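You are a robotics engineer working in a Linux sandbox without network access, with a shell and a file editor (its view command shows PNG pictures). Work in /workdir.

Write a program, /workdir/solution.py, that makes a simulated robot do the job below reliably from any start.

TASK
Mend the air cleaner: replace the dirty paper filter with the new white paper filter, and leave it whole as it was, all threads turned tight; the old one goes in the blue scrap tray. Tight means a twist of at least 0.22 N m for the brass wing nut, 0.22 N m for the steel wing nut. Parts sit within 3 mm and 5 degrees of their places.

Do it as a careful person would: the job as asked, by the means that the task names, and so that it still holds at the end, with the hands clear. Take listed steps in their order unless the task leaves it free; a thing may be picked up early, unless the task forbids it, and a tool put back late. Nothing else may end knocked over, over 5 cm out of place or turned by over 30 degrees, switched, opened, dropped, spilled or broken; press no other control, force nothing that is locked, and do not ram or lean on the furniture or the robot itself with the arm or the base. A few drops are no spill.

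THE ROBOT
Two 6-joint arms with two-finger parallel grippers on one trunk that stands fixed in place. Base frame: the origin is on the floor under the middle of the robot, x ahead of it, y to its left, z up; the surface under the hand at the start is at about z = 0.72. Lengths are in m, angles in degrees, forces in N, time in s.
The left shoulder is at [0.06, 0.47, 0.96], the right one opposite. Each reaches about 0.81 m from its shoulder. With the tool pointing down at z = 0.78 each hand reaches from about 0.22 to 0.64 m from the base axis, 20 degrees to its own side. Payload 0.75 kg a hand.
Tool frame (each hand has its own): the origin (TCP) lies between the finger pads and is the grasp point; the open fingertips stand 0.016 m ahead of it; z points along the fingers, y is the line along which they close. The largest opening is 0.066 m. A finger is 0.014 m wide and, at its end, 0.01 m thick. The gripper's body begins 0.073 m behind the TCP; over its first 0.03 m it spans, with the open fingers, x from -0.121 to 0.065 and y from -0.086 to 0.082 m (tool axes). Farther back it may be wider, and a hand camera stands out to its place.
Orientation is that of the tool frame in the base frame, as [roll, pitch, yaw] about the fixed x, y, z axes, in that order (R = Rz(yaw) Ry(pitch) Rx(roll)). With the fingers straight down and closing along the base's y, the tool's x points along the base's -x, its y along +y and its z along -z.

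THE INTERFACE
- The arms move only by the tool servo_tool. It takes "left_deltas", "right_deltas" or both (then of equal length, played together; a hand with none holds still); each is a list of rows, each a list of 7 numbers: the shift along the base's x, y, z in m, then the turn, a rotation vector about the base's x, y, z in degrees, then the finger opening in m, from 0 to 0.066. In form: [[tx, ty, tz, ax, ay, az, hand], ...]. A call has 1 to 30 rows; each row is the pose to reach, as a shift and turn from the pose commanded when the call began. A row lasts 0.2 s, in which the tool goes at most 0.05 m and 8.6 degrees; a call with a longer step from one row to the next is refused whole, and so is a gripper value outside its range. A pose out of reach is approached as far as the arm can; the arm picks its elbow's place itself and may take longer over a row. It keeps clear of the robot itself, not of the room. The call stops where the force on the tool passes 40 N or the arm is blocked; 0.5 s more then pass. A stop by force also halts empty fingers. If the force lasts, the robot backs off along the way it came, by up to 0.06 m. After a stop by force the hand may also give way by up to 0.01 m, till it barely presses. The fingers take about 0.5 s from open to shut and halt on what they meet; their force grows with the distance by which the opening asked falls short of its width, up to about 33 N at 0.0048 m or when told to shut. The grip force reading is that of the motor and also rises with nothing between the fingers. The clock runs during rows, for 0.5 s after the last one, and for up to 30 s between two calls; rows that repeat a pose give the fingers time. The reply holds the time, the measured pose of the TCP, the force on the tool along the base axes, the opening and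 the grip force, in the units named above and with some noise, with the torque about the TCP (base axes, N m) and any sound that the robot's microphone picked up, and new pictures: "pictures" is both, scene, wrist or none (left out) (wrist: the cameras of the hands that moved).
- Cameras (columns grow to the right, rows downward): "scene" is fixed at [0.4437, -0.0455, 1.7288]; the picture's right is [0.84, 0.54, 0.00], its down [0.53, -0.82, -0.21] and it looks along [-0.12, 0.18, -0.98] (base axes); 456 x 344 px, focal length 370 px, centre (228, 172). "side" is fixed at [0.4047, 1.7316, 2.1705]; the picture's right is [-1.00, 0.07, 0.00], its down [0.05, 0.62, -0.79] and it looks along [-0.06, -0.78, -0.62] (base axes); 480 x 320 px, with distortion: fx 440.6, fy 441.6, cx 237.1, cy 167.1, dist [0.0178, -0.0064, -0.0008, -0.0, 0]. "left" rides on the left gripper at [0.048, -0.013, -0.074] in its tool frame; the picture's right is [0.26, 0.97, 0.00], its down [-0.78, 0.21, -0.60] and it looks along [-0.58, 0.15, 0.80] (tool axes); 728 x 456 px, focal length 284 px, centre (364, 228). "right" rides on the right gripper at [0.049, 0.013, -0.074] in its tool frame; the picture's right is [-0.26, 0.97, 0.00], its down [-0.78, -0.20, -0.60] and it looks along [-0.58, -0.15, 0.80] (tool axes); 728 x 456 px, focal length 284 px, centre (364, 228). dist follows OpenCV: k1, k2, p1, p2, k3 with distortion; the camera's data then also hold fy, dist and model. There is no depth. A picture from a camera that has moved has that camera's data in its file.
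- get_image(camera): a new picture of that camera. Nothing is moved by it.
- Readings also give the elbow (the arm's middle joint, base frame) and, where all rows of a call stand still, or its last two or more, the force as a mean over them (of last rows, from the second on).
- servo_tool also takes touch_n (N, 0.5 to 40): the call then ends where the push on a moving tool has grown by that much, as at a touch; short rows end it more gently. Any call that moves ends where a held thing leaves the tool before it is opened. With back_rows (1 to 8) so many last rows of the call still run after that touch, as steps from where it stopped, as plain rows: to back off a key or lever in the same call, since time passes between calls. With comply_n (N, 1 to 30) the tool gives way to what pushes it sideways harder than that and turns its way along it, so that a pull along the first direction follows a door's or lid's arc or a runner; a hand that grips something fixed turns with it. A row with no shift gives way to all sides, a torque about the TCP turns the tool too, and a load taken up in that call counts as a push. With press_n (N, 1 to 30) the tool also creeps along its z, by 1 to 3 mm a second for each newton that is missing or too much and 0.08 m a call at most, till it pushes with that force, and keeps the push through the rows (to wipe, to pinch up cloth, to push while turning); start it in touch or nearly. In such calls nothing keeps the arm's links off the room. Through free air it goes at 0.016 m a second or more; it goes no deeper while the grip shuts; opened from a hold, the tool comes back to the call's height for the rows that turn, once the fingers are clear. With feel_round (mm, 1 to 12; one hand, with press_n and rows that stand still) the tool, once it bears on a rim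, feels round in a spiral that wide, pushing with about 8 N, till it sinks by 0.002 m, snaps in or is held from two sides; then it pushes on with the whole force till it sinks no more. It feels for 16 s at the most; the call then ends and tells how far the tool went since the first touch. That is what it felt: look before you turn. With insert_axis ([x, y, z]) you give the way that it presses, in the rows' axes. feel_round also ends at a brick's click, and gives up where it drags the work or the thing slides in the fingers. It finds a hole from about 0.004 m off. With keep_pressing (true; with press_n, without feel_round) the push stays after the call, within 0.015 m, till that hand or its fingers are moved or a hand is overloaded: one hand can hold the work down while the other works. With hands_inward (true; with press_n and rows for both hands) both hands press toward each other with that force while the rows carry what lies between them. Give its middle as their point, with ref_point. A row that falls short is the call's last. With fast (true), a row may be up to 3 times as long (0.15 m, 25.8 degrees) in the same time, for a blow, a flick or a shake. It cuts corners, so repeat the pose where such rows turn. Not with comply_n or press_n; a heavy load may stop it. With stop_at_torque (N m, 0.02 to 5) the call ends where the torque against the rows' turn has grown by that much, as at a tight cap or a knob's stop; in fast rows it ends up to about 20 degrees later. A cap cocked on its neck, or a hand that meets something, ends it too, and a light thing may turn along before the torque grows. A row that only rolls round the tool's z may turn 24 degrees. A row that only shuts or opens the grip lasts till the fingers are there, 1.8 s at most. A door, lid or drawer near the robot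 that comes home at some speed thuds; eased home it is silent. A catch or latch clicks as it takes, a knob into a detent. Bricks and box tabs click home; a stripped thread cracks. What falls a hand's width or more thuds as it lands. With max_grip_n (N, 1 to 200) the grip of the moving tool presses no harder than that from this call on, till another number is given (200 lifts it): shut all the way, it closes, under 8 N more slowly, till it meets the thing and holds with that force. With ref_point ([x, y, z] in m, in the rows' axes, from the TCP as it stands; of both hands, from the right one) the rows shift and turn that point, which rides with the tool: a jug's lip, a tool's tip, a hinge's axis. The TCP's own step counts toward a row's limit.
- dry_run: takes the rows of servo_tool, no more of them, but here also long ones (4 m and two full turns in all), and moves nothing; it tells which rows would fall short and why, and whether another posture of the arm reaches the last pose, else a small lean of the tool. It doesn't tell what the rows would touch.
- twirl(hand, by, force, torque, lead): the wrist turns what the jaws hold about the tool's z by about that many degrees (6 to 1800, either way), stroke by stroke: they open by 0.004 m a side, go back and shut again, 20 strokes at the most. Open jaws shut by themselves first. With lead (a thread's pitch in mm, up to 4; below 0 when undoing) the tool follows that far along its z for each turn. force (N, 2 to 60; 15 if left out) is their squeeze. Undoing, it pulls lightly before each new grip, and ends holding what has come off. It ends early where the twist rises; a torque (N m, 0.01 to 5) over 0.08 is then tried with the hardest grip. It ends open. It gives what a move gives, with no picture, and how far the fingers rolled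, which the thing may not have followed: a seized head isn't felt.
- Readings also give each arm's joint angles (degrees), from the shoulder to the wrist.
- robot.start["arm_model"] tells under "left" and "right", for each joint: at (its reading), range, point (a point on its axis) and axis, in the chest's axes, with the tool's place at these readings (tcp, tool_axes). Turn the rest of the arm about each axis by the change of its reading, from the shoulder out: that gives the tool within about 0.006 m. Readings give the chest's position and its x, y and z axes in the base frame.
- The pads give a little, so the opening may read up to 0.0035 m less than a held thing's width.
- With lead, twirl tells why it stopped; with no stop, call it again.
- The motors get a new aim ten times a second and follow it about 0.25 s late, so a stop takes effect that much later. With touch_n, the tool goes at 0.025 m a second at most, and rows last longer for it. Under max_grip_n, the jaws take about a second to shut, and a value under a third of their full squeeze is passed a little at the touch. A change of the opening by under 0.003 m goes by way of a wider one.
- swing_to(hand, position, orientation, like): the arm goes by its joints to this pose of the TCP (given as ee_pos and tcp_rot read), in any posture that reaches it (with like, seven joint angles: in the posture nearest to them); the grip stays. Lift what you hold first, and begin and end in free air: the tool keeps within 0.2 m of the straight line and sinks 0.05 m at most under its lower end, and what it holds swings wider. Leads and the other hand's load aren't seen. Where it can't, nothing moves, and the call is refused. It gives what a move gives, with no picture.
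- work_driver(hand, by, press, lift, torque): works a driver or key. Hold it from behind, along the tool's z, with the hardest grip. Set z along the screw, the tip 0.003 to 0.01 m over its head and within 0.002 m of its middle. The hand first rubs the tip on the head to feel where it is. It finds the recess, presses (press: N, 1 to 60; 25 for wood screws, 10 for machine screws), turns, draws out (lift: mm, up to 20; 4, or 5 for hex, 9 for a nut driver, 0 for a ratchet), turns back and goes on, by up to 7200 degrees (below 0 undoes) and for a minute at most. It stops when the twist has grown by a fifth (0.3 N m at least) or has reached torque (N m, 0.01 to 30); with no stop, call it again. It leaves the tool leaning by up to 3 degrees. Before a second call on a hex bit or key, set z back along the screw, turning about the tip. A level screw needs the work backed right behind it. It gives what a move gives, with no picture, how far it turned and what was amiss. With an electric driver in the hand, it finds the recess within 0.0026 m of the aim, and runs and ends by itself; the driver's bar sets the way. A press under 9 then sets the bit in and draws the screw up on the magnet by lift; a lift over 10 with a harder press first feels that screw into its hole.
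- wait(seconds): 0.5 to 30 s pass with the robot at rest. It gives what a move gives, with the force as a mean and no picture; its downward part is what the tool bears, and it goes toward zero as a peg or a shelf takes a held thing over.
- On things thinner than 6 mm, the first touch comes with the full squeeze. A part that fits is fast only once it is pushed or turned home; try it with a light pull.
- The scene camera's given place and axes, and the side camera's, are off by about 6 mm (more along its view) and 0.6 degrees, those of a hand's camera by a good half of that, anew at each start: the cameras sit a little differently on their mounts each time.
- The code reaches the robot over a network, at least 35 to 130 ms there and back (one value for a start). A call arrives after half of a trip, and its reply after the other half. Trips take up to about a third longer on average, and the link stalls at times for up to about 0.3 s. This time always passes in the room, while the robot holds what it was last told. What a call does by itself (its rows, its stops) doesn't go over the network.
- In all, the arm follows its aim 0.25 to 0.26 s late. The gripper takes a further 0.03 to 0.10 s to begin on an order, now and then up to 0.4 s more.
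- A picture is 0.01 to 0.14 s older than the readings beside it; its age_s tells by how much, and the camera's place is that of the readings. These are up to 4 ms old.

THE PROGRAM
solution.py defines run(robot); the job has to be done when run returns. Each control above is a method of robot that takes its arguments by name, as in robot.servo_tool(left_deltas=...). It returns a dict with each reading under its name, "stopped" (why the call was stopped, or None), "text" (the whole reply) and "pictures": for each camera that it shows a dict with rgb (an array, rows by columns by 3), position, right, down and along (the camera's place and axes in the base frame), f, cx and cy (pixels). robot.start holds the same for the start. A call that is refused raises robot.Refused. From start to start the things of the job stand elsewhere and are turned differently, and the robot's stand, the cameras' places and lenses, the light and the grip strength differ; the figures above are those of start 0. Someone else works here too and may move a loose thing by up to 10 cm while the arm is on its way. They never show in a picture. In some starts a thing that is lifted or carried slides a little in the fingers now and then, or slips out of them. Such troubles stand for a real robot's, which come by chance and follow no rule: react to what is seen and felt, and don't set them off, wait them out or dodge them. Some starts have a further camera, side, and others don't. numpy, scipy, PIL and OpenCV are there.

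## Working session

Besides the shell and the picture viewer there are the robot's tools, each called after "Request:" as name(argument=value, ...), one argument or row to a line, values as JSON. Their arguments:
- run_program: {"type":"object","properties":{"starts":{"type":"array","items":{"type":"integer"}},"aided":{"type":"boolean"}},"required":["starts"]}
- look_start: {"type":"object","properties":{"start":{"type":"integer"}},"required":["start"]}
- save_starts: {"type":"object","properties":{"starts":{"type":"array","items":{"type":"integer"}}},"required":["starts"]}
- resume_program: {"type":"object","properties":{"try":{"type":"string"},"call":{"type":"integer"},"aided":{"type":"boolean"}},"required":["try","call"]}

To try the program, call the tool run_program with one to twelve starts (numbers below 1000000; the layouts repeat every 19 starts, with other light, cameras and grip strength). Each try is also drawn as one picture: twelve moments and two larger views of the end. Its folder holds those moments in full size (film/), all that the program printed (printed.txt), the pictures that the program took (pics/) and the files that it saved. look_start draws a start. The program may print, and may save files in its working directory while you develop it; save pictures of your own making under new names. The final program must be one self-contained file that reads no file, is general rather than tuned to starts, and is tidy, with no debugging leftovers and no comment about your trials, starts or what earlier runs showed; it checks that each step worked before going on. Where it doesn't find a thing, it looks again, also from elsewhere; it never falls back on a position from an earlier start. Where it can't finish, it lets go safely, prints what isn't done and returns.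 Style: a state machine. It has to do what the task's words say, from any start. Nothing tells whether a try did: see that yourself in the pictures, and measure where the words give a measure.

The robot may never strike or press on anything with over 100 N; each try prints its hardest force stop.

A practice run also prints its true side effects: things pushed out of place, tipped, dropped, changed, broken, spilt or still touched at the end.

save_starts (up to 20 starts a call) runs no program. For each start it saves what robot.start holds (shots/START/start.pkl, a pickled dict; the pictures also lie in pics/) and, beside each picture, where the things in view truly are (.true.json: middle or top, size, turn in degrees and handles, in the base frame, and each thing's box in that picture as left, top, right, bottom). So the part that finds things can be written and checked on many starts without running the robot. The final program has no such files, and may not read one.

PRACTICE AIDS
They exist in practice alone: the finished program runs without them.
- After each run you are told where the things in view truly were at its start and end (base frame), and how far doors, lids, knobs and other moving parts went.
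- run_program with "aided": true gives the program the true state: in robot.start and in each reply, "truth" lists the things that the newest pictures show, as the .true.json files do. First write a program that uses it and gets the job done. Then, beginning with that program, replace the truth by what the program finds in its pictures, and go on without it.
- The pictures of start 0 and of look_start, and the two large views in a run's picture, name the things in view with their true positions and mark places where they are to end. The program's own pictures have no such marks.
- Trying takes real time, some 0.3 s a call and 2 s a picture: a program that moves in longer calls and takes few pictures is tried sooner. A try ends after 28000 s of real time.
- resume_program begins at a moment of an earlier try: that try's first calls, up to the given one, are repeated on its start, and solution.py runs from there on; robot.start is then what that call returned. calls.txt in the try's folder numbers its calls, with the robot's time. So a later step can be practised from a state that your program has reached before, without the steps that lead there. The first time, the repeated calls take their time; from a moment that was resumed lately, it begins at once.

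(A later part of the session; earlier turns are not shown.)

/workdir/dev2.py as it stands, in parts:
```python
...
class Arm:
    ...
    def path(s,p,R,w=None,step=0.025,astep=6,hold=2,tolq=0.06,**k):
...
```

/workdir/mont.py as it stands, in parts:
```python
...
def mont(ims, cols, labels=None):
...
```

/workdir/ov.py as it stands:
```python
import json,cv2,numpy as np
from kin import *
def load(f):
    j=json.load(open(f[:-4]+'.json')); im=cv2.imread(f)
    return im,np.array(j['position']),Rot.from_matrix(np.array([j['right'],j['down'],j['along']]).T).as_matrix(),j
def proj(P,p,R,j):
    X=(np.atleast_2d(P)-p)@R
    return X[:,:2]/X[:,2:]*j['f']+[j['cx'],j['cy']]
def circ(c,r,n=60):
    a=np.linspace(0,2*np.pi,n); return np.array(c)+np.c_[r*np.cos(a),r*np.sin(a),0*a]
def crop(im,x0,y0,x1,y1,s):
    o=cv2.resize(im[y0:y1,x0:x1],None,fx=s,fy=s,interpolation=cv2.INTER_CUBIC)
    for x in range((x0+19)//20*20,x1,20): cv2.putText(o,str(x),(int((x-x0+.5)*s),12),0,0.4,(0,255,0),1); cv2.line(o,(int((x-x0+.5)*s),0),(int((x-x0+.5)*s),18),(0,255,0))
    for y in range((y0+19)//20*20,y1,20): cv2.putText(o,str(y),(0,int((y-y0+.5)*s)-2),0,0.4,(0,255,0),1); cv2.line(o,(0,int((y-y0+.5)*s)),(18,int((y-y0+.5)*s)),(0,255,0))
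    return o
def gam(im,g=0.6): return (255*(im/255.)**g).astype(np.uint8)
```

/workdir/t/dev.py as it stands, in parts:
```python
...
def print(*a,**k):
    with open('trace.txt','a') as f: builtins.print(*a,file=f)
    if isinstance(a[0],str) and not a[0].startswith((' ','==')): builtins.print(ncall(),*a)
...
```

```bash
cd /workdir; cat runs/057_start216/trace.txt | cut -c1-260; cat tmp/f3a.txt tmp/f3b.txt
```

```text
== 0 SURVEY dirty filter sim 535 real 2
 5 inspect None site [355.  50. 720.] y-90.0 sag [0. 0. 0.] dirty[ 0.  0. 66.]  1.0 0.44 0.43 0.45 0.41 0.46 0.36
        T steel [510 203] z0 t0 y129.0 | brass [494  99] z0 t0 y164.0 | cover [519 328] z0 t0 | foam [315 311] z0 t0 | dirty [ 327 -153] z-14 t96 | white [375 199] z0 t0 | base [0.356, 0.049] y-90.0
 6 crooked dirty filter False [ 0.  0. 66.] ax [0. 0. 1.] 0.48 0.59 0.61 0.64 .. 17 .. 0.35 0.33 0.35 0.3 0.34
 6 bears dirty filter False  d0.33!
 7 inspect ok site [358.8  52.9 719.1] y-91.6 sag [1.2 2.2 0. ]   0.51 0.86 0.59 0.8 0.47 0.62 0.86 0.86
        T steel [510 203] z0 t0 y129.0 | brass [494  99] z0 t0 y164.0 | cover [519 328] z0 t0 | foam [315 311] z0 t0 | dirty [ 327 -153] z-14 t96 | white [375 199] z0 t0 | base [0.356, 0.049] y-90.0
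 12 inspect None site [358.8  52.9 719.1] y-91.6 sag [0. 0. 0.] dirty[ 0.  0. 66.]  0.99 0.45 0.48 0.39 0.41 0.53 0.42
        T steel [510 203] z0 t0 y129.0 | brass [494  99] z0 t0 y164.0 | cover [519 328] z0 t0 | foam [315 311] z0 t0 | dirty [ 327 -153] z-14 t96 | white [375 199] z0 t0 | base [0.356, 0.049] y-90.0
 13 crooked dirty filter False [ 0.  0. 66.] ax [0. 0. 1.] 0.48 0.76 0.77 0.77 d0.38! 0.4 0.41 0.42 0.39
 13 bears dirty filter False  d0.38!
 14 inspect ok site [363.3  68.4 725.4] y-91.5 sag [1.6 0.7 0. ]   0.68 0.6 0.55 0.64 0.62 0.65 0.65 0.65
        T steel [510 203] z0 t0 y129.0 | brass [494  99] z0 t0 y164.0 | cover [519 328] z0 t0 | foam [315 311] z0 t0 | dirty [ 327 -153] z-14 t96 | white [375 199] z0 t0 | base [0.356, 0.049] y-90.0
 18 loose left at [432.5  27.5 720. ] None 
 22 loose right at [312.3 -10.  720. ] (array([ 340.3, -111.8,  745.8]), array([-0.9 ,  0.43, -0.  ])) 0.39 0.48 0.45 0.45 .. 12 .. 0.43 0.35 0.61 0.53 0.44
 26 loose left at [454.2  38.8 720. ] None 
 28 loose left at [353.6 288.8 720. ] (array([382.2, 215.4, 712.6]), array([-0.03, -0.08,  1.  ])) 0.35 0.47 0.63 0.61 .. 14 .. 0.42 0.52 0.54 0.51 0.58
 32 loose right at [ 347.8 -170.1  720. ] (array([ 327.4, -117.4,  752.1]), array([-0.02, -0.99, -0.11])) 0.82 0.83 0.74 0.48 .. 12 .. 0.59 0.52 0.58 0.53 0.57
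 32 search dirty filter (array([ 327.3, -117.4,  752.1]), array([-0.02, -0.99, -0.11]), 92)  T dirty [ 327 -153] z-14 t96 | base [0.356, 0.049] y-90.0
== 32 CHOOSE dirty filter sim 606 real 123
   plan right lean 90 take 88 [ 0.3273 -0.1174  0.7551] slanting leave 80 [ 0.4935 -0.0354  0.7551]
== 32 PICK_UP dirty filter sim 606 real 130
 35 bench (array([ 323.3, -117.8,  753. ]), 92) [-0.03 -0.99 -0.12] 0.85 T dirty [ 327 -153] z-14 t96 | base [0.356, 0.049] y-90.0
 37 bench (array([ 322.6, -117.4,  753.1]), 92) [-0.03 -0.99 -0.11] 0.87 T dirty [ 327 -153] z-14 t96 | base [0.356, 0.049] y-90.0
 39 bench (array([ 322.5, -117.1,  753.3]), 91) [-0.03 -0.99 -0.12] 0.83 T dirty [ 327 -153] z-14 t96 | base [0.356, 0.049] y-90.0
 39 trim 0 rounds left [0.1 0.8 0.9]
 44 slide True off [ 1.3 -0.6  1.3] F [1.2, 1.1, 4.5]
 45 trim 1 rounds left [0.8 0.2 0.3]
 46 grip (0, 16) w 0.0599 f 15.8
 49 hold  [  0.8 -30.1  26.5] ax [ 0.3 57.3] w 0.0599 H0.77/24 T dirty [ 326 -154] z18 t96 | base [0.356, 0.049] y-90.0
== 49 SET_DOWN dirty filter sim 638 real 182
 51 hold  [  0.7 -30.1  26.9] ax [ 0.2 57.3] w 0.0599 H0.77/24 T dirty [495 -73] z46 t96 | base [0.356, 0.049] y-90.0
 55 slide True off [-0.4 -0.5 -1.7] F [-0.7, -0.1, 2.6] h 39.7
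 63 slide False off [ 0.7 -1.9 13. ] F [-9.3, -8.4, 8.7] h 22.6
 65 grip (0.066,) w 0.066 f 0.1
== 66 SURVEY dirty filter sim 667 real 242
 71 inspect ok site [357.8  53.4 720.6] y-91.6 sag [1.1 2.3 0. ]   0.31 0.87 0.87 0.87 .. 12 .. 0.87 0.84 0.88 0.87 0.87
        T steel [510 203] z0 t0 y129.0 | brass [494  99] z0 t0 y164.0 | cover [519 328] z0 t0 | foam [315 311] z0 t0 | dirty [492 -73] z-18 t96 | white [375 199] z0 t0 | base [0.356, 0.049] y-90.0
 76 inspect ok site [358.3  70.6 712.3] y-93.2 sag [0.9 3.  0. ]   0.33 0.59 0.63 0.59 .. 12 .. 0.62 0.54 0.64 0.65 0.65
        T steel [510 203] z0 t0 y129.0 | brass [494  99] z0 t0 y164.0 | cover [519 328] z0 t0 | foam [315 311] z0 t0 | dirty [492 -73] z-18 t96 | white [375 199] z0 t0 | base [0.356, 0.049] y-90.0
 80 loose left at [430.9  34.5 720. ] (array([499.6, -33.5, 735.9]), array([-0.1 , -0.98, -0.18])) 0.35 0.38 0.94
 80 search dirty filter (array([499.6, -33.5, 735.9]), array([-0.1 , -0.98, -0.18]), 83)  T dirty [492 -73] z-18 t96 | base [0.356, 0.049] y-90.0
== 80 CHOOSE dirty filter sim 695 real 286
   plan right lean -77 take -105 [ 0.4996 -0.0335  0.753 ] slanting leave 19 [ 0.61  -0.095  0.72 ]
== 80 PICK_UP dirty filter sim 695 real 291
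 85 bench (array([493.9, -41.8, 745.3]), 82) [-0.11 -0.99 -0.11] 0.82 T dirty [492 -73] z-18 t96 | base [0.356, 0.049] y-90.0
 87 bench (array([494.2, -41.1, 745.9]), 82) [-0.1  -0.99 -0.11] 0.89 T dirty [492 -73] z-18 t96 | base [0.356, 0.049] y-90.0
 89 bench (array([494. , -40.9, 746. ]), 82) [-0.1  -0.99 -0.11] 0.86 T dirty [492 -73] z-18 t96 | base [0.356, 0.049] y-90.0
 89 trim 0 rounds left [0.  0.3 0.9]
 94 slide True off [ 0.2 -0.8 -1.8] F [-10.4, -7.3, 4.8]
 100 trim 6 rounds left [0.3 0.4 0.3]
 101 grip (0, 16) w 0.0439 f 15.9
 104 hold  [53.5 -0.4 19.7] ax [-55.8   0.8] w 0.0439 H0.86/2 T dirty [495 -80] z6 t96 | base [0.356, 0.049] y-90.0
== 104 SET_DOWN dirty filter sim 740 real 346
 108 hold  [53.  -0.5 20.6] ax [-55.8   1. ] w 0.0438 H0.79/24 T dirty [ 624 -106] z55 t5 | base [0.356, 0.049] y-90.0
 112 slide True off [ 0.5 -0.4 -3.1] F [-7.9, -6.8, 6.8] h 16.5
 119 slide False off [ 1.7  0.7 15.4] F [-6.9, -5.0, 8.2] h 3.1
 121 grip (0.066,) w 0.0657 f 0.2
== 122 SURVEY dirty filter sim 775 real 412
 127 inspect ok site [357.8  53.8 720.1] y-91.5 sag [1.  2.3 0. ]   0.36 0.87 0.85 0.71 .. 12 .. 0.84 0.55 0.74 0.88 0.88
        T steel [510 203] z0 t0 y129.0 | brass [494  99] z0 t0 y164.0 | cover [519 328] z0 t0 | foam [315 311] z0 t0 | dirty [ 626 -106] z0 t0 | white [375 199] z0 t0 | base [0.356, 0.049] y-90.0
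 132 inspect ok site [356.2  57.4 710.8] y-91.5 sag [-1.2  1.9  0. ]   0.36 0.61 0.62 0.76 .. 12 .. 0.67 0.57 0.61 0.77 0.77
        T steel [510 203] z0 t0 y129.0 | brass [494  99] z0 t0 y164.0 | cover [519 328] z0 t0 | foam [315 311] z0 t0 | dirty [ 626 -106] z0 t0 | white [375 199] z0 t0 | base [0.356, 0.049] y-90.0
 137 loose right at [311.5 -19.5 720. ] None 0.6 0.61 0.46 0.43 .. 12 .. 0.49 0.64 0.55 0.55 0.4
 141 loose left at [453.9  42.5 720. ] None 
 145 loose right at [ 310.6 -116.9  720. ] (array([ 230.9, -184. ,  751.3]), array([ 0.99, -0.02,  0.16])) 0.74 0.68 0.67 0.52 .. 12 .. 0.43 0.6 0.43 0.41 0.43
 147 loose right at [ 415.  -147.5  720. ] (array([ 484.9, -142.6,  754.5]), array([0.38, 0.9 , 0.2 ])) 0.32 0.32 0.33 0.33 0.27 0.25
 149 loose right at [ 429.8 -152.7  720. ] (array([ 509.2, -143.1,  755.6]), array([0.23, 0.93, 0.27])) 0.49 0.3 0.51 0.31 0.3 0.47 0.29 0.34 0.34
 151 loose right at [ 629.8 -108.5  720. ] (array([624.8, -98.8, 721.3]), array([ 0.01, -0.  ,  1.  ])) 0.97
 151 search dirty filter (array([624.8, -98.8, 721.3]), array([ 0.01, -0.  ,  1.  ]), 0)  T dirty [ 626 -106] z0 t0 | base [0.356, 0.049] y-90.0
== 151 CHOOSE dirty filter sim 831 real 501
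   plan right lean 35 take -172 [ 0.6248 -0.0988  0.7243]  leave 140 [ 0.3691 -0.1646  0.724 ]
== 151 PICK_UP dirty filter sim 831 real 503
 154 bench (array([619.8, -93.7, 721. ]), 0)  0.97 T dirty [ 626 -106] z0 t0 | base [0.356, 0.049] y-90.0
 156 bench (array([619.7, -93.7, 722.3]), 0)  0.86 T dirty [ 626 -106] z0 t0 | base [0.356, 0.049] y-90.0
 158 bench (array([619.7, -93.9, 722.4]), 0)  0.89 T dirty [ 626 -106] z0 t0 | base [0.356, 0.049] y-90.0
 158 trim 0 rounds left [0.2 0.  0.3]
 161 slide True off [ 1.7 -0.5  1.5] F [-8.6, -7.3, 3.9]
 171 trim 10 rounds left [1.4 0.1 0.7]
 172 grip (0, 16) w 0.0447 f 16.5
 175 hold  [-28.5  -0.9  51.4] ax [32.2  0.8] w 0.0447 H0.94/1 T dirty [ 621 -109] z17 t1 | base [0.356, 0.049] y-90.0
== 175 SET_DOWN dirty filter sim 860 real 544
 178 hold  [-28.7  -1.1  51.5] ax [32.2  0.9] w 0.0447 H0.91/1 T dirty [ 376 -174] z61 t1 | base [0.356, 0.049] y-90.0
 178 tray [ 369.1 -164.6  720. ] [ 342.2 -137.9  720. ]
 182 slide True off [ 0.9 -1.1 -0.4] F [-2.0, -2.4, 2.9] h 24.7
 189 slide False off [ 3.4  3.3 17.3] F [-2.6, -3.1, 9.4] h 10.4
 191 grip (0.066,) w 0.0657 f 0.0
 193 bench (array([ 345.1, -132.6,  721.2]), 0)  0.96 T dirty [ 353 -145] z4 t0 | base [0.356, 0.049] y-90.0
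7 [ 48. -63.] cap off -47 [0, 0, 0, 0, 1, 5] 1 ['di:r-115Sh97>0.54,-0.06_h85', 'di:l35Sh-103>T'] 20s
7 [ 48. -63.] cap off -32 [0, 1, 0, 0, 3, 5] 1 ['di:r-130Sh111>0.54,-0.06_h85', 'di:l35Sh-103>T'] 17s
7 [67. 85.] cap off -120 [4, 5, 0, 0, 6, 5] 1 ['di:l85Sh-54>0.52,0.03_h-84', 'di:l35Sh-84>T'] 17s
7 [99. 17.] cap off 4 [1, 2, 0, 0, 2, 4] 2 ['di:l115Sh22>0.52,0.08_h100', 'di:r50Sh100>0.51,0.01h-83', 'di:r35h-98>T'] 19s
7 [-29.  84.] cap off 119 [6, 2, 0, 0, 1, 0] 1 ['di:l-70Sh50>0.52,0.06h-87', 'di:l-35h-87>T'] 12s
7 [-17.  89.] cap off 72 [0, 0, 1, 1, 0, 0] 1 ['di:l-90Sh-8>0.52,0.03_h91', 'di:l35Sh-84>T'] 15s
7 [ 97. -24.] cap off 29 [0, 2, 1, 2, 3, 2] 2 ['di:l115Sh34>0.52,0.08_h100', 'di:r50Sh100>0.51,0.01h-83', 'di:r35h-98>T'] 19s
0 [-13.  77.] cap off 69 [0, 0, 2, 2, 0, 0] 1 ['di:l-90Sh-18>0.60,0.01_h-100', 'di:r40Sh17>T'] 15s
0 [89. 23.] cap off -29 [0, 0, 0, 2, 0, 0] X [] 40s
0 [89. 37.] cap off 105 [0, 0, 0, 0, 0, 0] X [] 19s
0 [ 49. -77.] cap off 62 [0, 0, 1, 1, 1, 3] 1 ['di:r-90Sh167>0.54,-0.02_h-77', 'di:r40Sh63>T'] 13s
0 [  1. -78.] cap off -156 [5, 4, 0, 0, 4, 1] 1 ['di:r-70Sh-65>0.58,-0.05h24', 'di:r35h-121>T'] 7s
0 [-41. -93.] cap off 3 [0, 2, 0, 0, 2, 3] 2 ['di:r100Sh-106>0.54,-0.13_h85', 'di:r50Sh70>0.54,-0.08h-76', 'di:r28h-166>T'] 13s
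0 [ 26. -75.] cap off -79 [0, 0, 2, 2, 0, 0] 1 ['di:r-90Sh67>0.54,-0.02_h-77', 'di:r40Sh63>T'] 9s
3 [-6. 83.] cap off 19 [0, 6, 0, 0, 6, 5] 1 ['di:l100Sh90>0.43,0.02_h105', 'di:r35Sh88>T'] 13s
3 [79. 52.] cap off 49 [0, 1, 1, 1, 3, 3] 1 ['di:l-115Sh-117>0.41,0.02_h-97', 'di:r40Sh74>T'] 12s
3 [28. 69.] cap off -149 [2, 2, 0, 0, 0, 0] 1 ['di:l-77Sh99>0.57,0.10h-81', 'di:l-20h-36>T'] 9s
3 [52. 72.] cap off 7 [2, 2, 0, 0, 3, 3] 1 ['di:l-115Sh-147>0.57,0.07_h-68', 'di:r40Sh112>T'] 14s
3 [ 96. -20.] cap off -27 [0, 1, 2, 2, 3, 3] 1 ['di:l100Sh-14>0.41,0.02_h103', 'di:r40Sh74>T'] 13s
3 [33. 79.] cap off -63 [0, 0, 2, 2, 1, 4] 1 ['di:l90Sh21>0.57,0.04_h-110', 'di:l25Sh-80>T'] 16s
3 [ 79. -64.] cap off -26 [1, 6, 1, 2, 7, 8] 2 ['di:r130Sh-60>0.49,-0.03_h-100', 'di:l50Sh-89>0.45,-0.06h86', 'di:r20h-159>T'] 18s
11 [ 80. -41.] cap off 97 [2, 1, 0, 0, 1, 1] 1 ['di:r-77Sh-127>0.51,0.01h77', 'di:r35h-98>T'] 15s
11 [59. 47.] cap off -146 [11, 8, 0, 0, 6, 0] 1 ['di:l50Sh-89>0.52,-0.02h93', 'di:r28h-116>T'] 17s
11 [ 73. -65.] cap off 167 [3, 5, 0, 0, 2, 0] 1 ['di:r-70Sh-51>0.51,0.01h77', 'di:r35h-98>T'] 9s
11 [ 57. -68.] cap off -169 [3, 7, 0, 0, 4, 4] 1 ['di:r-77Sh-20>0.51,0.01h77', 'di:r35h-98>T'] 17s
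11 [-49.  78.] cap off 136 [3, 2, 2, 2, 2, 2] 2 ['di:l85Sh-112>0.51,0.03_h-85', 'di:l40Sh-70>0.51,0.07h68', 'di:l-35h-72>T'] 23s
11 [59. 43.] cap off 36 [0, 1, 0, 0, 4, 5] 1 ['di:l130Sh97>0.51,0.07_h83', 'di:r40Sh85>T'] 15s
11 [ 44. -75.] cap off -130 [6, 5, 2, 2, 1, 0] 1 ['di:r-70Sh11>0.51,0.01h77', 'di:r35h-98>T'] 13s
```

View /workdir/runs/057_start216/film.png

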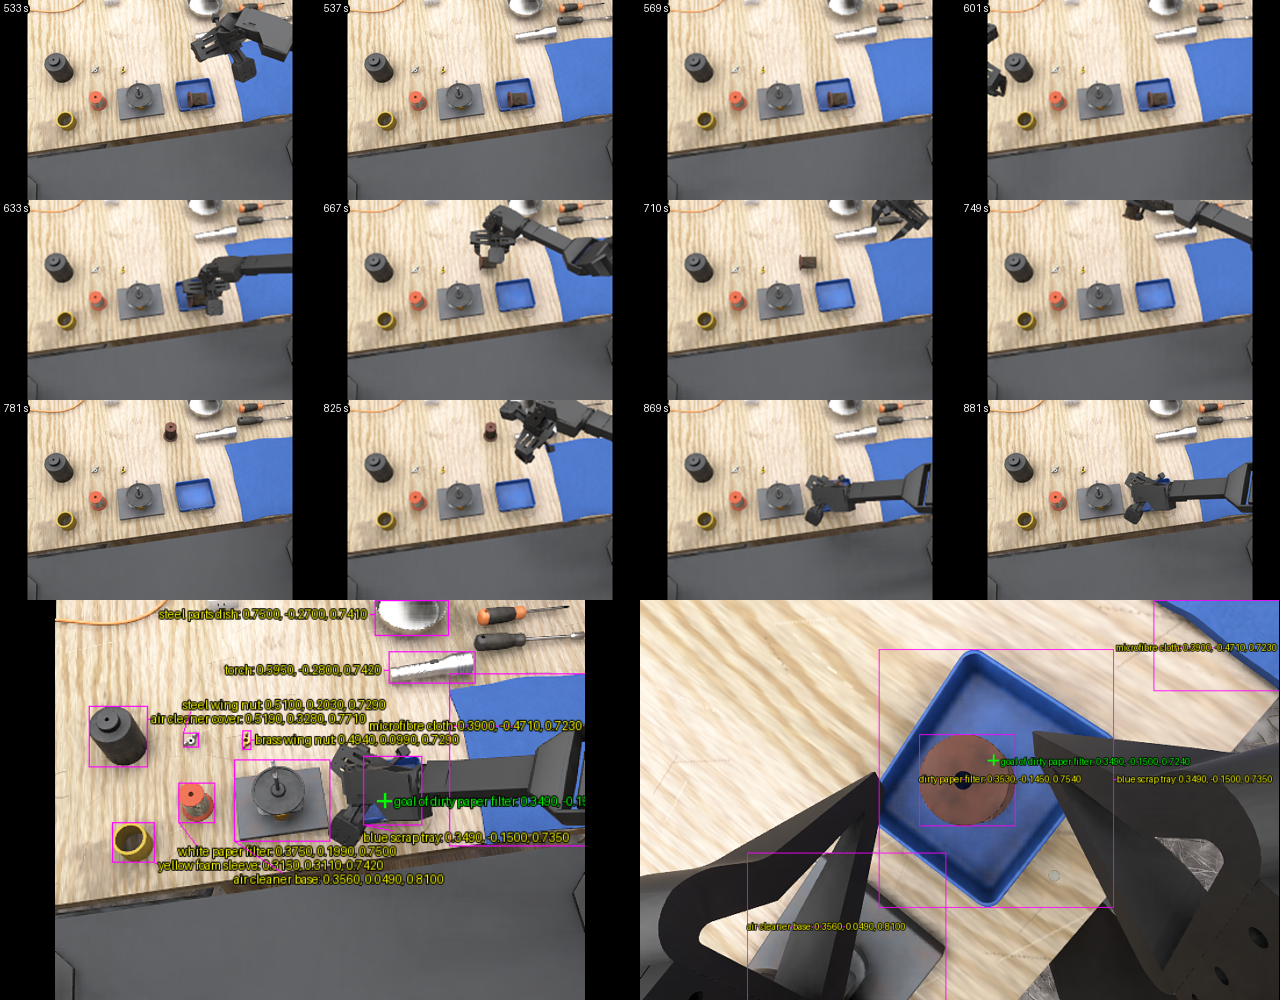

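```bash
cd /workdir && ls runs/054_start216 runs/057_start216; sed -n 280,306p runs/054_start216/calls.txt | cut -c1-330; cat runs/054_start216/printed.txt; grep -l "slipped" runs/*/printed.txt | tr '\n' ' '; grep -ril "dropped" runs/*/*.txt | head
```

```text
runs/054_start216:
calls.txt
film
film.png
pics
printed.txt
solution.py

runs/057_start216:
calls.txt
ck_0_SURVEY.pkl
ck_104_SET_DOWN.pkl
ck_122_SURVEY.pkl
ck_151_CHOOSE.pkl
ck_151_PICK_UP.pkl
ck_175_SET_DOWN.pkl
ck_32_CHOOSE.pkl
ck_32_PICK_UP.pkl
ck_49_SET_DOWN.pkl
ck_66_SURVEY.pkl
ck_80_CHOOSE.pkl
ck_80_PICK_UP.pkl
film
film.png
log.pkl
pics
printed.txt
solution.py
trace.txt
views.pkl
280 508.6 s servo_tool
281 509.5 s servo_tool
282 510.5 s servo_tool
283 511.5 s servo_tool
284 512.4 s servo_tool
285 513.4 s servo_tool
286 514.4 s servo_tool
287 515.5 s servo_tool
288 516.5 s servo_tool
289 517.5 s servo_tool
290 518.5 s servo_tool
291 519.4 s servo_tool
292 520.4 s servo_tool
293 521.4 s servo_tool
294 522.4 s servo_tool
295 523.4 s servo_tool
296 524.3 s servo_tool
297 524.4 s get_image
298 527.3 s servo_tool
299 528.6 s servo_tool
300 529.4 s servo_tool
301 530.4 s servo_tool
302 532.1 s servo_tool
303 534.5 s swing_to
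304 534.6 s get_image
305 538.6 s servo_tool
306 538.6 s get_image
SET_DOWN: the right arm stopped: stopped in row 12 (right hand): the held thing left the tool; the commanded pose is now the measured one
CHOOSE: no hand can take the dirty filter to its next place
CHOOSE: no hand can take the dirty filter to its next place
CHOOSE: no hand can take the dirty filter to its next place
CHOOSE: no hand can take the dirty filter to its next place
CHOOSE: no hand can take the dirty filter to its next place
CHOOSE: no hand can take the dirty filter to its next place
CHOOSE: no hand can take the dirty filter to its next place
CHOOSE: no hand can take the dirty filter to its next place
not done: dirty filter, new filter, brass wing nut, foam sleeve, cover, steel wing nut
runs/030_start25/printed.txt runs/030_start33/printed.txt runs/030_start36/printed.txt runs/039_start71/printed.txt runs/049_start173/printed.txt runs/049_start175/printed.txt 
```

```bash
cd /workdir && grep -H "slipped\|not in the fingers" runs/*/printed.txt | cut -c1-160; cat src/f_arm.py | sed -n 95,259p
```

```text
runs/030_start25/printed.txt:75 SET_DOWN: the steel wing nut has slipped out of the fingers
runs/030_start25/printed.txt:446 TIGHTEN: the brass wing nut has slipped out of the fingers
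runs/030_start33/printed.txt:542 TIGHTEN: the brass wing nut has slipped out of the fingers
runs/030_start36/printed.txt:61 UNSCREW: the steel wing nut has slipped out of the fingers
runs/039_start71/printed.txt:332 LIFT_OFF: the dirty filter has slipped out of the fingers
runs/049_start173/printed.txt:291 LIFT_OFF: the dirty filter has slipped out of the fingers
runs/049_start175/printed.txt:296 LIFT_OFF: the dirty filter has slipped out of the fingers
        self.adrift = True

    def read(self, name):
        return self.link.readings[f"{self.side}_{name}"]

    @property
    def angles(self):
        rot = Rotation.from_euler("xyz", self.read("tcp_rot"), degrees=True).as_matrix()
        return self.chain.inverse(Pose(self.read("ee_pos"), rot))

    @property
    def pose(self):
        return self.pose_at(self.angles)

    @property
    def twist(self):
        """The torque with which the hand turns clockwise."""
        return float(-self.pose.axis @ self.read("moment"))

    def sagged(self, pose, share=1.0):
        return Pose(pose.pos, turn(about_z(self.chain.azimuth(pose.pos)) @ self.sag * share) @ pose.rot)

    def pose_at(self, angles):
        return self.sagged(self.chain.forward(angles))

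    def level(self, seen_up):
        """Learns the sag from the direction in which an upright thing seems to stand."""
        self.sag = self.sag + about_z(-self.chain.azimuth(self.pose.pos)) @ turn_vector(tilt_onto(seen_up, UP))

    def send(self, rows, **options):
        """Plays rows. Returns whether a stop on torque ended them; any other early end is trouble."""
        reply = self.link.call("servo_tool", **{f"{self.side}_deltas": np.array(rows, float).tolist()},
                               pictures="none", **options)
        if reply["stopped"] or "as far as the arm can" in reply["text"] and np.array(rows)[:, :6].any():
            self.meant, self.adrift = self.angles, True
            if "torque grew" not in str(reply["stopped"]):
                self.command = self.meant
                raise Trouble(f"the {self.side} arm stopped: {reply['stopped'] or 'out of reach'}")
            self.command = np.r_[self.command[:ROLL], self.meant[ROLL]]
        return bool(reply["stopped"])

    def play(self, commands, hold=1):
        commands = list(commands) + [commands[-1]] * hold
        for batch in np.array_split(commands, (len(commands) + 20) // 21):
            first = self.chain.forward(self.command)
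            aims = [self.chain.forward(command) for command in batch]
            self.send([[*(aim.pos - first.pos), *np.degrees(turn_vector(aim.rot @ first.rot.T)), self.opening]
                       for aim in aims])
            self.command = batch[-1]

    def follow(self, path, learn=True):
        """Takes the joints along a list of angles."""
        commands, asked = [self.command], np.zeros(6, bool)
        for angles in path:
            going = np.abs(angles - self.meant) > 0.02
            self.way = np.where(going, angles > self.meant, self.way).astype(int)
            self.meant = np.where(going, angles, self.meant)
            asked |= going
            commands += self.rows_between(commands[-1], np.where(going, angles + self.lag[self.way, range(6)],
                                                                 commands[-1]))
        self.play(commands[1:])
        if learn:
            self.lag[self.way, range(6)] += 0.3 * asked * (not self.adrift) * np.clip(self.meant - self.angles, -1, 1)
            self.lag = np.sort(np.clip(self.lag, USUAL_LAG - LAG_SPREAD, USUAL_LAG + LAG_SPREAD), axis=0)
            self.meant = self.angles

    def rows_between(self, a, b):
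        start, end = self.chain.forward(a), self.chain.forward(b)
        count = int(max(np.linalg.norm(end.pos - start.pos) / 0.047,
                        np.degrees(np.linalg.norm(turn_vector(end.rot @ start.rot.T))) / 8.3)) + 1
        return list(np.linspace(a, b, count + 1)[1:])

    def move(self, *goals, step=0.03, learn=True):
        """Takes the tool along straight lines through the goals."""
        path = [self.meant]
        for goal in goals:
            goal = self.chain.eased(self.sagged(goal, -1), 0.601)
            start, first, last = self.chain.forward(path[-1]), path[-1], self.chain.inverse(goal)
            if not self.chain.reaches(goal, 0.602, 1.5):
                raise Trouble(f"the {self.side} arm cannot reach {np.round(goal.pos, 3)}")
            swing = turn_vector(tilt_onto(start.axis, goal.axis))
            count = int(max(np.linalg.norm(goal.pos - start.pos) / step,
                            np.degrees(np.linalg.norm(swing)) / 5, abs(last[ROLL] - first[ROLL]) / 6.5)) + 1
            for share in np.linspace(0, 1, count + 1)[1:]:
                angles = self.chain.inverse(Pose(start.pos + (goal.pos - start.pos) * share,
                                                 turn(swing * share) @ start.rot))
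                angles[ROLL] = first[ROLL] + (last[ROLL] - first[ROLL]) * share
                path.append(angles)
        self.follow(path[1:], learn)

    def swing(self, goal):
        """Goes to a pose in free air, after which the command is known exactly."""
        self.link.call("swing_to", hand=self.side, position=goal.pos.tolist(), like=list(self.read("joint angles")),
                       orientation=Rotation.from_matrix(goal.rot).as_euler("xyz", degrees=True).tolist())
        self.command, self.meant, self.adrift = self.chain.inverse(goal), self.angles, False

    def steps_to(self, point, target):
        """The turns of shoulder, forearm and wrist that bring a point of the tool onto a target close by,
        and how far each of them moves it."""
        angles = self.angles
        here = self.pose_at(angles).at(point)
        joints = np.eye(6)[[SHOULDER, FOREARM, WRIST]]
        motions = np.array([self.pose_at(angles + 0.1 * joint).at(point) - here for joint in joints]) / 0.1
        steps = np.linalg.solve(motions.T, target - here)
        return joints * steps[:, None], np.abs(steps) * np.linalg.norm(motions, axis=1)

    def trim(self, point, target, across, along=np.inf):
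        """Brings a point of the tool onto a target; without `along`, onto the shoulder's arc through it."""
        for _ in range(10):
            steps, sizes = self.steps_to(point, target)
            wrong = sizes > [along, across, across]
            if not wrong.any():
                return
            self.meant = self.angles
            self.follow([self.meant + np.clip(wrong @ steps, -2, 2)])

    def dip(self, point, rise):
        """Raises or lowers a point of the tool a little by the shoulder alone, which cannot stray sideways."""
        self.meant = self.angles
        step = self.steps_to(point, self.pose.at(point) + UP * rise)[0][0]
        self.follow([self.meant + step * share for share in (0.33, 0.67, 1)], learn=False)

    def nudge(self, rise):
        """The same for an arm that may be adrift: the command creeps on till the tool has followed, then slackens."""
        start, way = self.pose.pos[2], -np.sign(rise) * np.eye(6)[SHOULDER]
        for _ in range(16):
            if (self.pose.pos[2] - start) / rise > 0.75:
                break
            self.play([self.command + 0.14 * way], hold=0)
        self.play([self.command - 0.8 * way], hold=0)
        self.meant = self.angles

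    def slide(self, goal, step, push=8.0):
        """Goes straight to a pose above or below, step by step. Returns False if the tool meets something on the way.
        The push at which it gives up includes the joints' friction, which is higher on the way up."""
        start = self.pose_at(self.meant).pos
        way = unit(goal.pos - start)
        push += 7 * (way[2] > 0)
        for pos in np.linspace(start, goal.pos, int(np.linalg.norm(goal.pos - start) / step) + 2)[1:]:
            before = self.pose.pos
            self.move(Pose(pos, goal.rot), learn=False)
            force, slowed = -way[2] * self.read("contact_force")[2], (self.pose.pos - before) @ way < 0.5 * step
            if force > (push if slowed else push + 5) or (pos - self.pose.pos) @ way > 0.02:
                return False
        return True

    def relax(self):
        """Stops pushing, wherever the tool is."""
        self.meant = self.angles
        self.play(self.rows_between(self.command, self.meant + self.lag.mean(0)), hold=0)

    def grip(self, opening, force=200.0):
        self.opening = opening
        self.send([[0, 0, 0, 0, 0, 0, opening]] * 2, max_grip_n=force)
        return self.read("width")

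    def spin(self, rows, shift=np.zeros(3), **options):
        """Plays rows of (roll, share of the shift, opening). Returns whether a stop on torque ended them."""
        aim = self.chain.forward(self.command)
        roll, share, self.opening = rows[-1]
        if self.send([[*(shift * share), *(aim.axis * roll), opening] for roll, share, opening in rows], **options):
            return True
        self.command = self.chain.inverse(aim.shifted(shift * share)) + np.eye(6)[ROLL] * roll
        self.meant = self.angles
        return False
```

```bash
cd /workdir && grep -H "left the tool" runs/*/printed.txt | cut -c1-200; for r in 215 222 223; do cat runs/054_start$r/printed.txt; done; ls runs/054_start216/pics | tail -70 | tr '\n' ' '; cat vv.py
```

```text
runs/014_start9/printed.txt:17 stroke 4 [0.4063, 0.1511, 0.9106] [-179.4, -1.7, 71.2] F [-0.3, -0.1, 0.5] M [0.15, 0.29, -0.02] w 0.0136 13.8 j7 -65.2 stopped in row 17 (left hand): the held thing lef
runs/027_start5/printed.txt:275 LIFT_OFF: the left arm stopped: stopped in row 2 (left hand): the held thing left the tool; the commanded pose is now the measured one
runs/028_start6/printed.txt:344 PICK_UP: the left arm stopped: stopped in row 4 (left hand): the held thing left the tool; the commanded pose is now the measured one
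runs/030_start28/printed.txt:587 PUT_ON: the left arm stopped: stopped in row 7 (left hand): the held thing left the tool; the commanded pose is now the measured one
runs/030_start36/printed.txt:824 PUT_ON: the right arm stopped: stopped in row 2 (right hand): the held thing left the tool; the commanded pose is now the measured one
runs/031_start53/printed.txt:98 LIFT_OFF: the left arm stopped: stopped in row 2 (left hand): the held thing left the tool; the commanded pose is now the measured one
runs/039_start58/printed.txt:319 PUT_ON: the left arm stopped: stopped in row 8 (left hand): the held thing left the tool; the commanded pose is now the measured one
runs/039_start58/printed.txt:554 PICK_UP: the left arm stopped: stopped in row 4 (left hand): the held thing left the tool; the commanded pose is now the measured one
runs/039_start71/printed.txt:111 LIFT_OFF: the right arm stopped: stopped in row 2 (right hand): the held thing left the tool; the commanded pose is now the measured one
runs/039_start71/printed.txt:333 RECOVER: the right arm stopped: stopped in row 1 (right hand): the held thing left the tool; the commanded pose is now the measured one
runs/047_start53/printed.txt:354 PUT_ON: the left arm stopped: stopped in row 10 (left hand): the held thing left the tool; the commanded pose is now the measured one
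runs/047_start71/printed.txt:341 PUT_ON: the left arm stopped: stopped in row 8 (left hand): the held thing left the tool; the commanded pose is now the measured one
runs/049_start147/printed.txt:52 LIFT_OFF: the right arm stopped: stopped in row 2 (right hand): the held thing left the tool; the commanded pose is now the measured one
runs/049_start173/printed.txt:292 RECOVER: the right arm stopped: stopped in row 1 (right hand): the held thing left the tool; the commanded pose is now the measured one
runs/049_start175/printed.txt:297 RECOVER: the right arm stopped: stopped in row 1 (right hand): the held thing left the tool; the commanded pose is now the measured one
runs/049_start183/printed.txt:333 PICK_UP: the left arm stopped: stopped in row 5 (left hand): the held thing left the tool; the commanded pose is now the measured one
runs/054_start215/printed.txt:LIFT_OFF: the right arm stopped: stopped in row 2 (right hand): the held thing left the tool; the commanded pose is now the measured one
runs/054_start216/printed.txt:SET_DOWN: the right arm stopped: stopped in row 12 (right hand): the held thing left the tool; the commanded pose is now the measured one
runs/054_start222/printed.txt:LIFT_OFF: the right arm stopped: stopped in row 2 (right hand): the held thing left the tool; the commanded pose is now the measured one
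runs/054_start223/printed.txt:PUT_ON: the left arm stopped: stopped in row 9 (left hand): the held thing left the tool; the commanded pose is now the measured one
LIFT_OFF: the right arm stopped: stopped in row 2 (right hand): the held thing left the tool; the commanded pose is now the measured one
CHECK: the steel wing nut is not on its seat
the air cleaner is mended
LIFT_OFF: the right arm stopped: stopped in row 2 (right hand): the held thing left the tool; the commanded pose is now the measured one
the air cleaner is mended
PUT_ON: the left arm stopped: stopped in row 9 (left hand): the held thing left the tool; the commanded pose is now the measured one
the air cleaner is mended
486_right.json 486_right.png 490_left.json 490_left.png 493_left.json 493_left.png 495_left.json 495_left.png 497_left.json 497_left.png 499_left.json 499_left.png 502_scene.json 502_scene.png 504_right.json 504_right.png 506_right.json 506_right.png 509_left.json 509_left.png 511_left.json 511_left.png 513_left.json 513_left.png 515_left.json 515_left.png 517_left.json 517_left.png 519_left.json 519_left.png 521_left.json 521_left.png 523_left.json 523_left.png 527_scene.json 527_scene.png 529_right.json 529_right.png 531_right.json 531_right.png 534_left.json 534_left.png 536_left.json 536_left.png 538_left.json 538_left.png 542_right.json 542_right.png 546_left.json 546_left.png 548_left.json 548_left.png 550_left.json 550_left.png 553_left.json 553_left.png 555_left.json 555_left.png 558_scene.json 558_scene.png 560_right.json 560_right.png 562_right.json 562_right.png 565_left.json 565_left.png 567_left.json 567_left.png 569_left.json 569_left.png # vv.py run calls(comma) cols box scale : overlay of recorded fits
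exec(open('/workdir/off.py').read())
import json
from mont import mont
from ov import gam
def picfile(run,n,off=0):
    d=sorted(glob.glob(f'/workdir/runs/{run}*'))[0]; L=pickle.load(open(d+'/log.pkl','rb'))
    off=min(int(f.split('ck_')[1].split('_')[0]) for f in glob.glob(d+'/ck_*'))
    if run.startswith('031'): off=0
    k=sum(1 for e in L[:n-off] if e[0]=='get_image')
    fs=[f for f in sorted(glob.glob(d+'/pics/*.png'),key=lambda f:int(os.path.basename(f).split('_')[0])) if not os.path.basename(f).startswith('000')]
    return fs[k-1]
def loadpic(f):
    j=json.load(open(f[:-4]+'.json')); j['rgb']=cv2.imread(f)[:,:,::-1].copy(); return j
def recs(run): return pickle.load(open(sorted(glob.glob(f'/workdir/runs/{run}*'))[0]+'/views.pkl','rb'))
def getview(run,n,off=0):
    r=[r for r in recs(run) if r[0]==n][-1]; v=View(loadpic(picfile(run,n,off))); v.tool=Pose(r[2],r[3]); v.camera=v.tool@Pose(r[4],r[5]); v.blind=finger_mask(v,v.tool,r[6]); v.width=r[6]
    return v,[(eval(a),Pose(b,c)) for a,b,c in r[7]]
def draw(view,items,box=None,sc=2,g=0.6,dots=True):
    im=gam(view.rgb[:,:,::-1],g).copy()
    x0,y0,x1,y1=box or (0,0,im.shape[1],im.shape[0])
    im=cv2.resize(im[y0:y1,x0:x1],None,fx=sc,fy=sc,interpolation=cv2.INTER_CUBIC)
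    for i,((t,pose),col) in enumerate(zip(items,[(0,0,255),(0,255,0),(255,0,255),(255,255,0),(0,128,255)]*3)):
        v=view
        for k,(t2,p2) in enumerate(items):
            if k!=i: v=v.behind(t2.shape,p2)
        P,_=trace(v,t.shape,pose); U=view.project(P)
        for u in U[view.clear(U)]:
            if dots: cv2.circle(im,(int((u[0]-x0+.5)*sc*16-8),int((u[1]-y0+.5)*sc*16-8)),16,col,-1,cv2.LINE_AA,4)
    return im
if __name__=='__main__':
    run=sys.argv[1]; ns=list(map(int,sys.argv[2].split(','))); cols=int(sys.argv[3])
    box=list(map(int,sys.argv[4].split(','))) if len(sys.argv)>4 and sys.argv[4]!='-' else None; sc=float(sys.argv[5]) if len(sys.argv)>5 else 1
    off=int(sys.argv[6]) if len(sys.argv)>6 else 0
    cv2.imwrite('/workdir/tmp/a.png',mont([draw(*getview(run,n,off),box,sc) for n in ns],cols,[str(n) for n in ns]))
```

```bash
cd /workdir && ls runs/054_start216/pics/*.png | sed 's/.*\///' | sort -n | awk -F_ '$1>235 && $1<312' | tr '\n' ' '; sed -n 245,280p runs/054_start216/calls.txt | tr '\n' ';'; python3 - <<'EOF'
import cv2,glob,os
from mont import mont
from ov import gam
fs=[f for f in sorted(glob.glob('runs/054_start216/pics/*.png'),key=lambda f:int(os.path.basename(f).split('_')[0])) if 255<int(os.path.basename(f).split('_')[0])<306]
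fs=fs[-6:]
ims=[cv2.resize(gam(cv2.imread(f),0.7),(728,456)) for f in fs]
cv2.imwrite('tmp/a.png',mont(ims,2,[os.path.basename(f) for f in fs]))
EOF
```

```text
274_left.png 284_left.png 286_left.png 303_left.png 309_right.png 311_right.png 245 463.6 s servo_tool;246 463.6 s get_image;247 465.0 s servo_tool;248 466.0 s servo_tool;249 466.9 s servo_tool;250 467.9 s servo_tool;251 469.1 s servo_tool;252 470.0 s servo_tool;253 471.0 s servo_tool;254 472.1 s servo_tool;255 473.1 s servo_tool;256 474.0 s servo_tool;257 475.0 s servo_tool;258 476.0 s servo_tool;259 476.8 s servo_tool;260 478.3 s servo_tool;261 480.1 s servo_tool;262 480.1 s get_image;263 483.7 s servo_tool;264 486.0 s swing_to;265 490.6 s servo_tool;266 495.1 s servo_tool;267 495.2 s get_image;268 497.5 s servo_tool;269 497.5 s get_image;270 498.9 s servo_tool;271 499.0 s get_image;272 500.4 s servo_tool;273 501.4 s servo_tool;274 502.3 s servo_tool;275 504.3 s servo_tool;276 505.1 s servo_tool;277 505.1 s get_image;278 506.6 s servo_tool;279 507.6 s servo_tool;280 508.6 s servo_tool;
```

View /workdir/tmp/a.png

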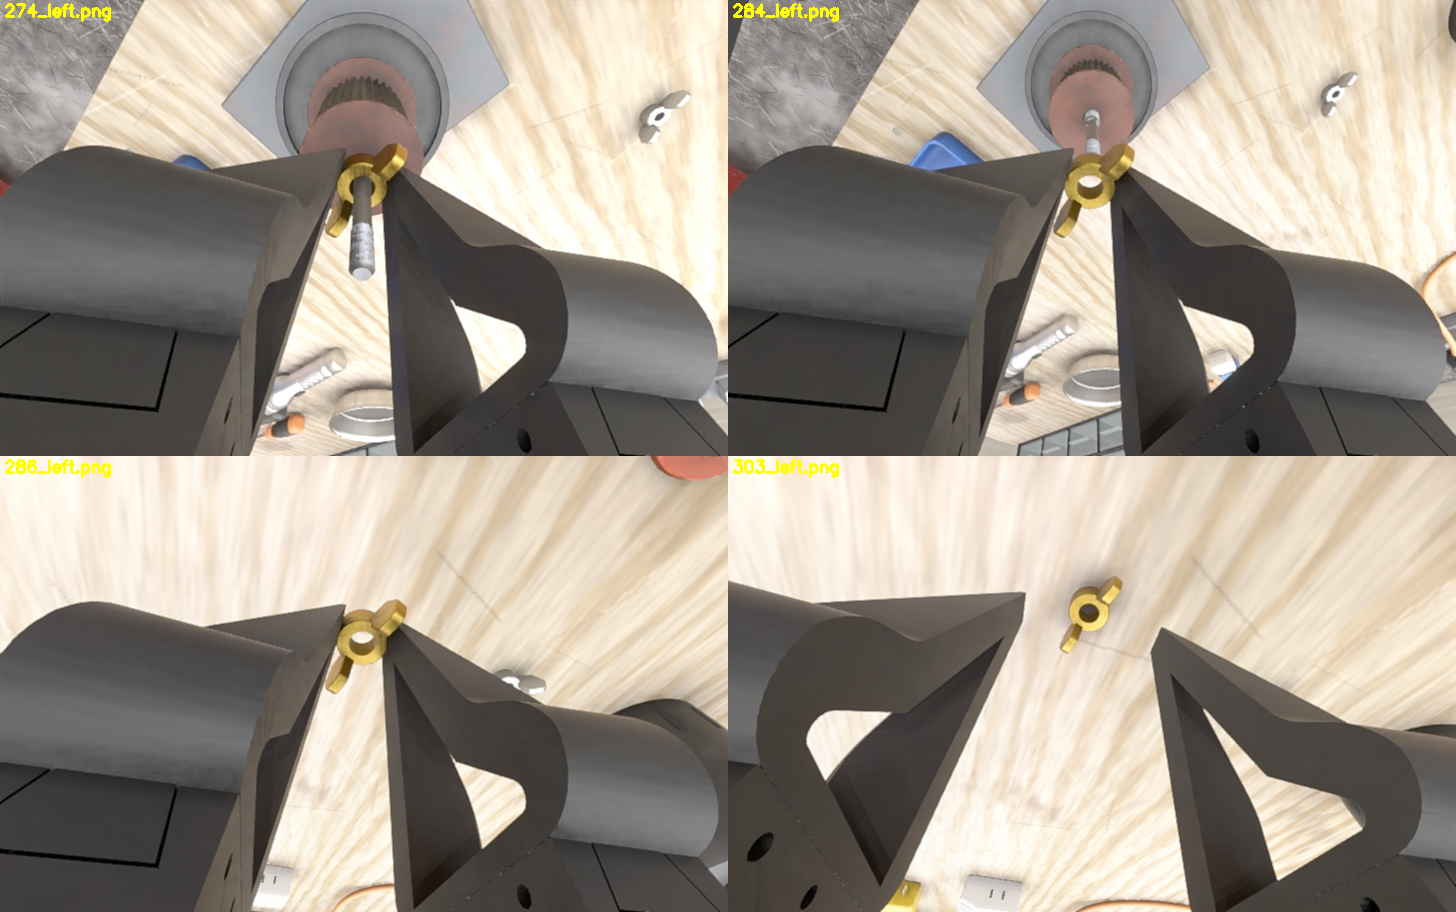

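```bash
cd /workdir && python3 - <<'EOF'
import cv2,glob,os
from mont import mont
from ov import gam
fs=[f for f in sorted(glob.glob('runs/054_start216/pics/*.png'),key=lambda f:int(os.path.basename(f).split('_')[0])) if 310<int(os.path.basename(f).split('_')[0])<360]
print([os.path.basename(f) for f in fs])
fs=fs[1:5]
ims=[cv2.resize(gam(cv2.imread(f),0.7),(728,456)) for f in fs]
cv2.imwrite('tmp/a.png',mont(ims,2,[os.path.basename(f) for f in fs]))
EOF
```

```text
['311_right.png', '313_right.png', '319_right.png', '340_right.png', '347_scene.png', '349_right.png', '350_right.png', '351_right.png', '353_right.png', '356_left.png', '357_left.png', '358_left.png']
```

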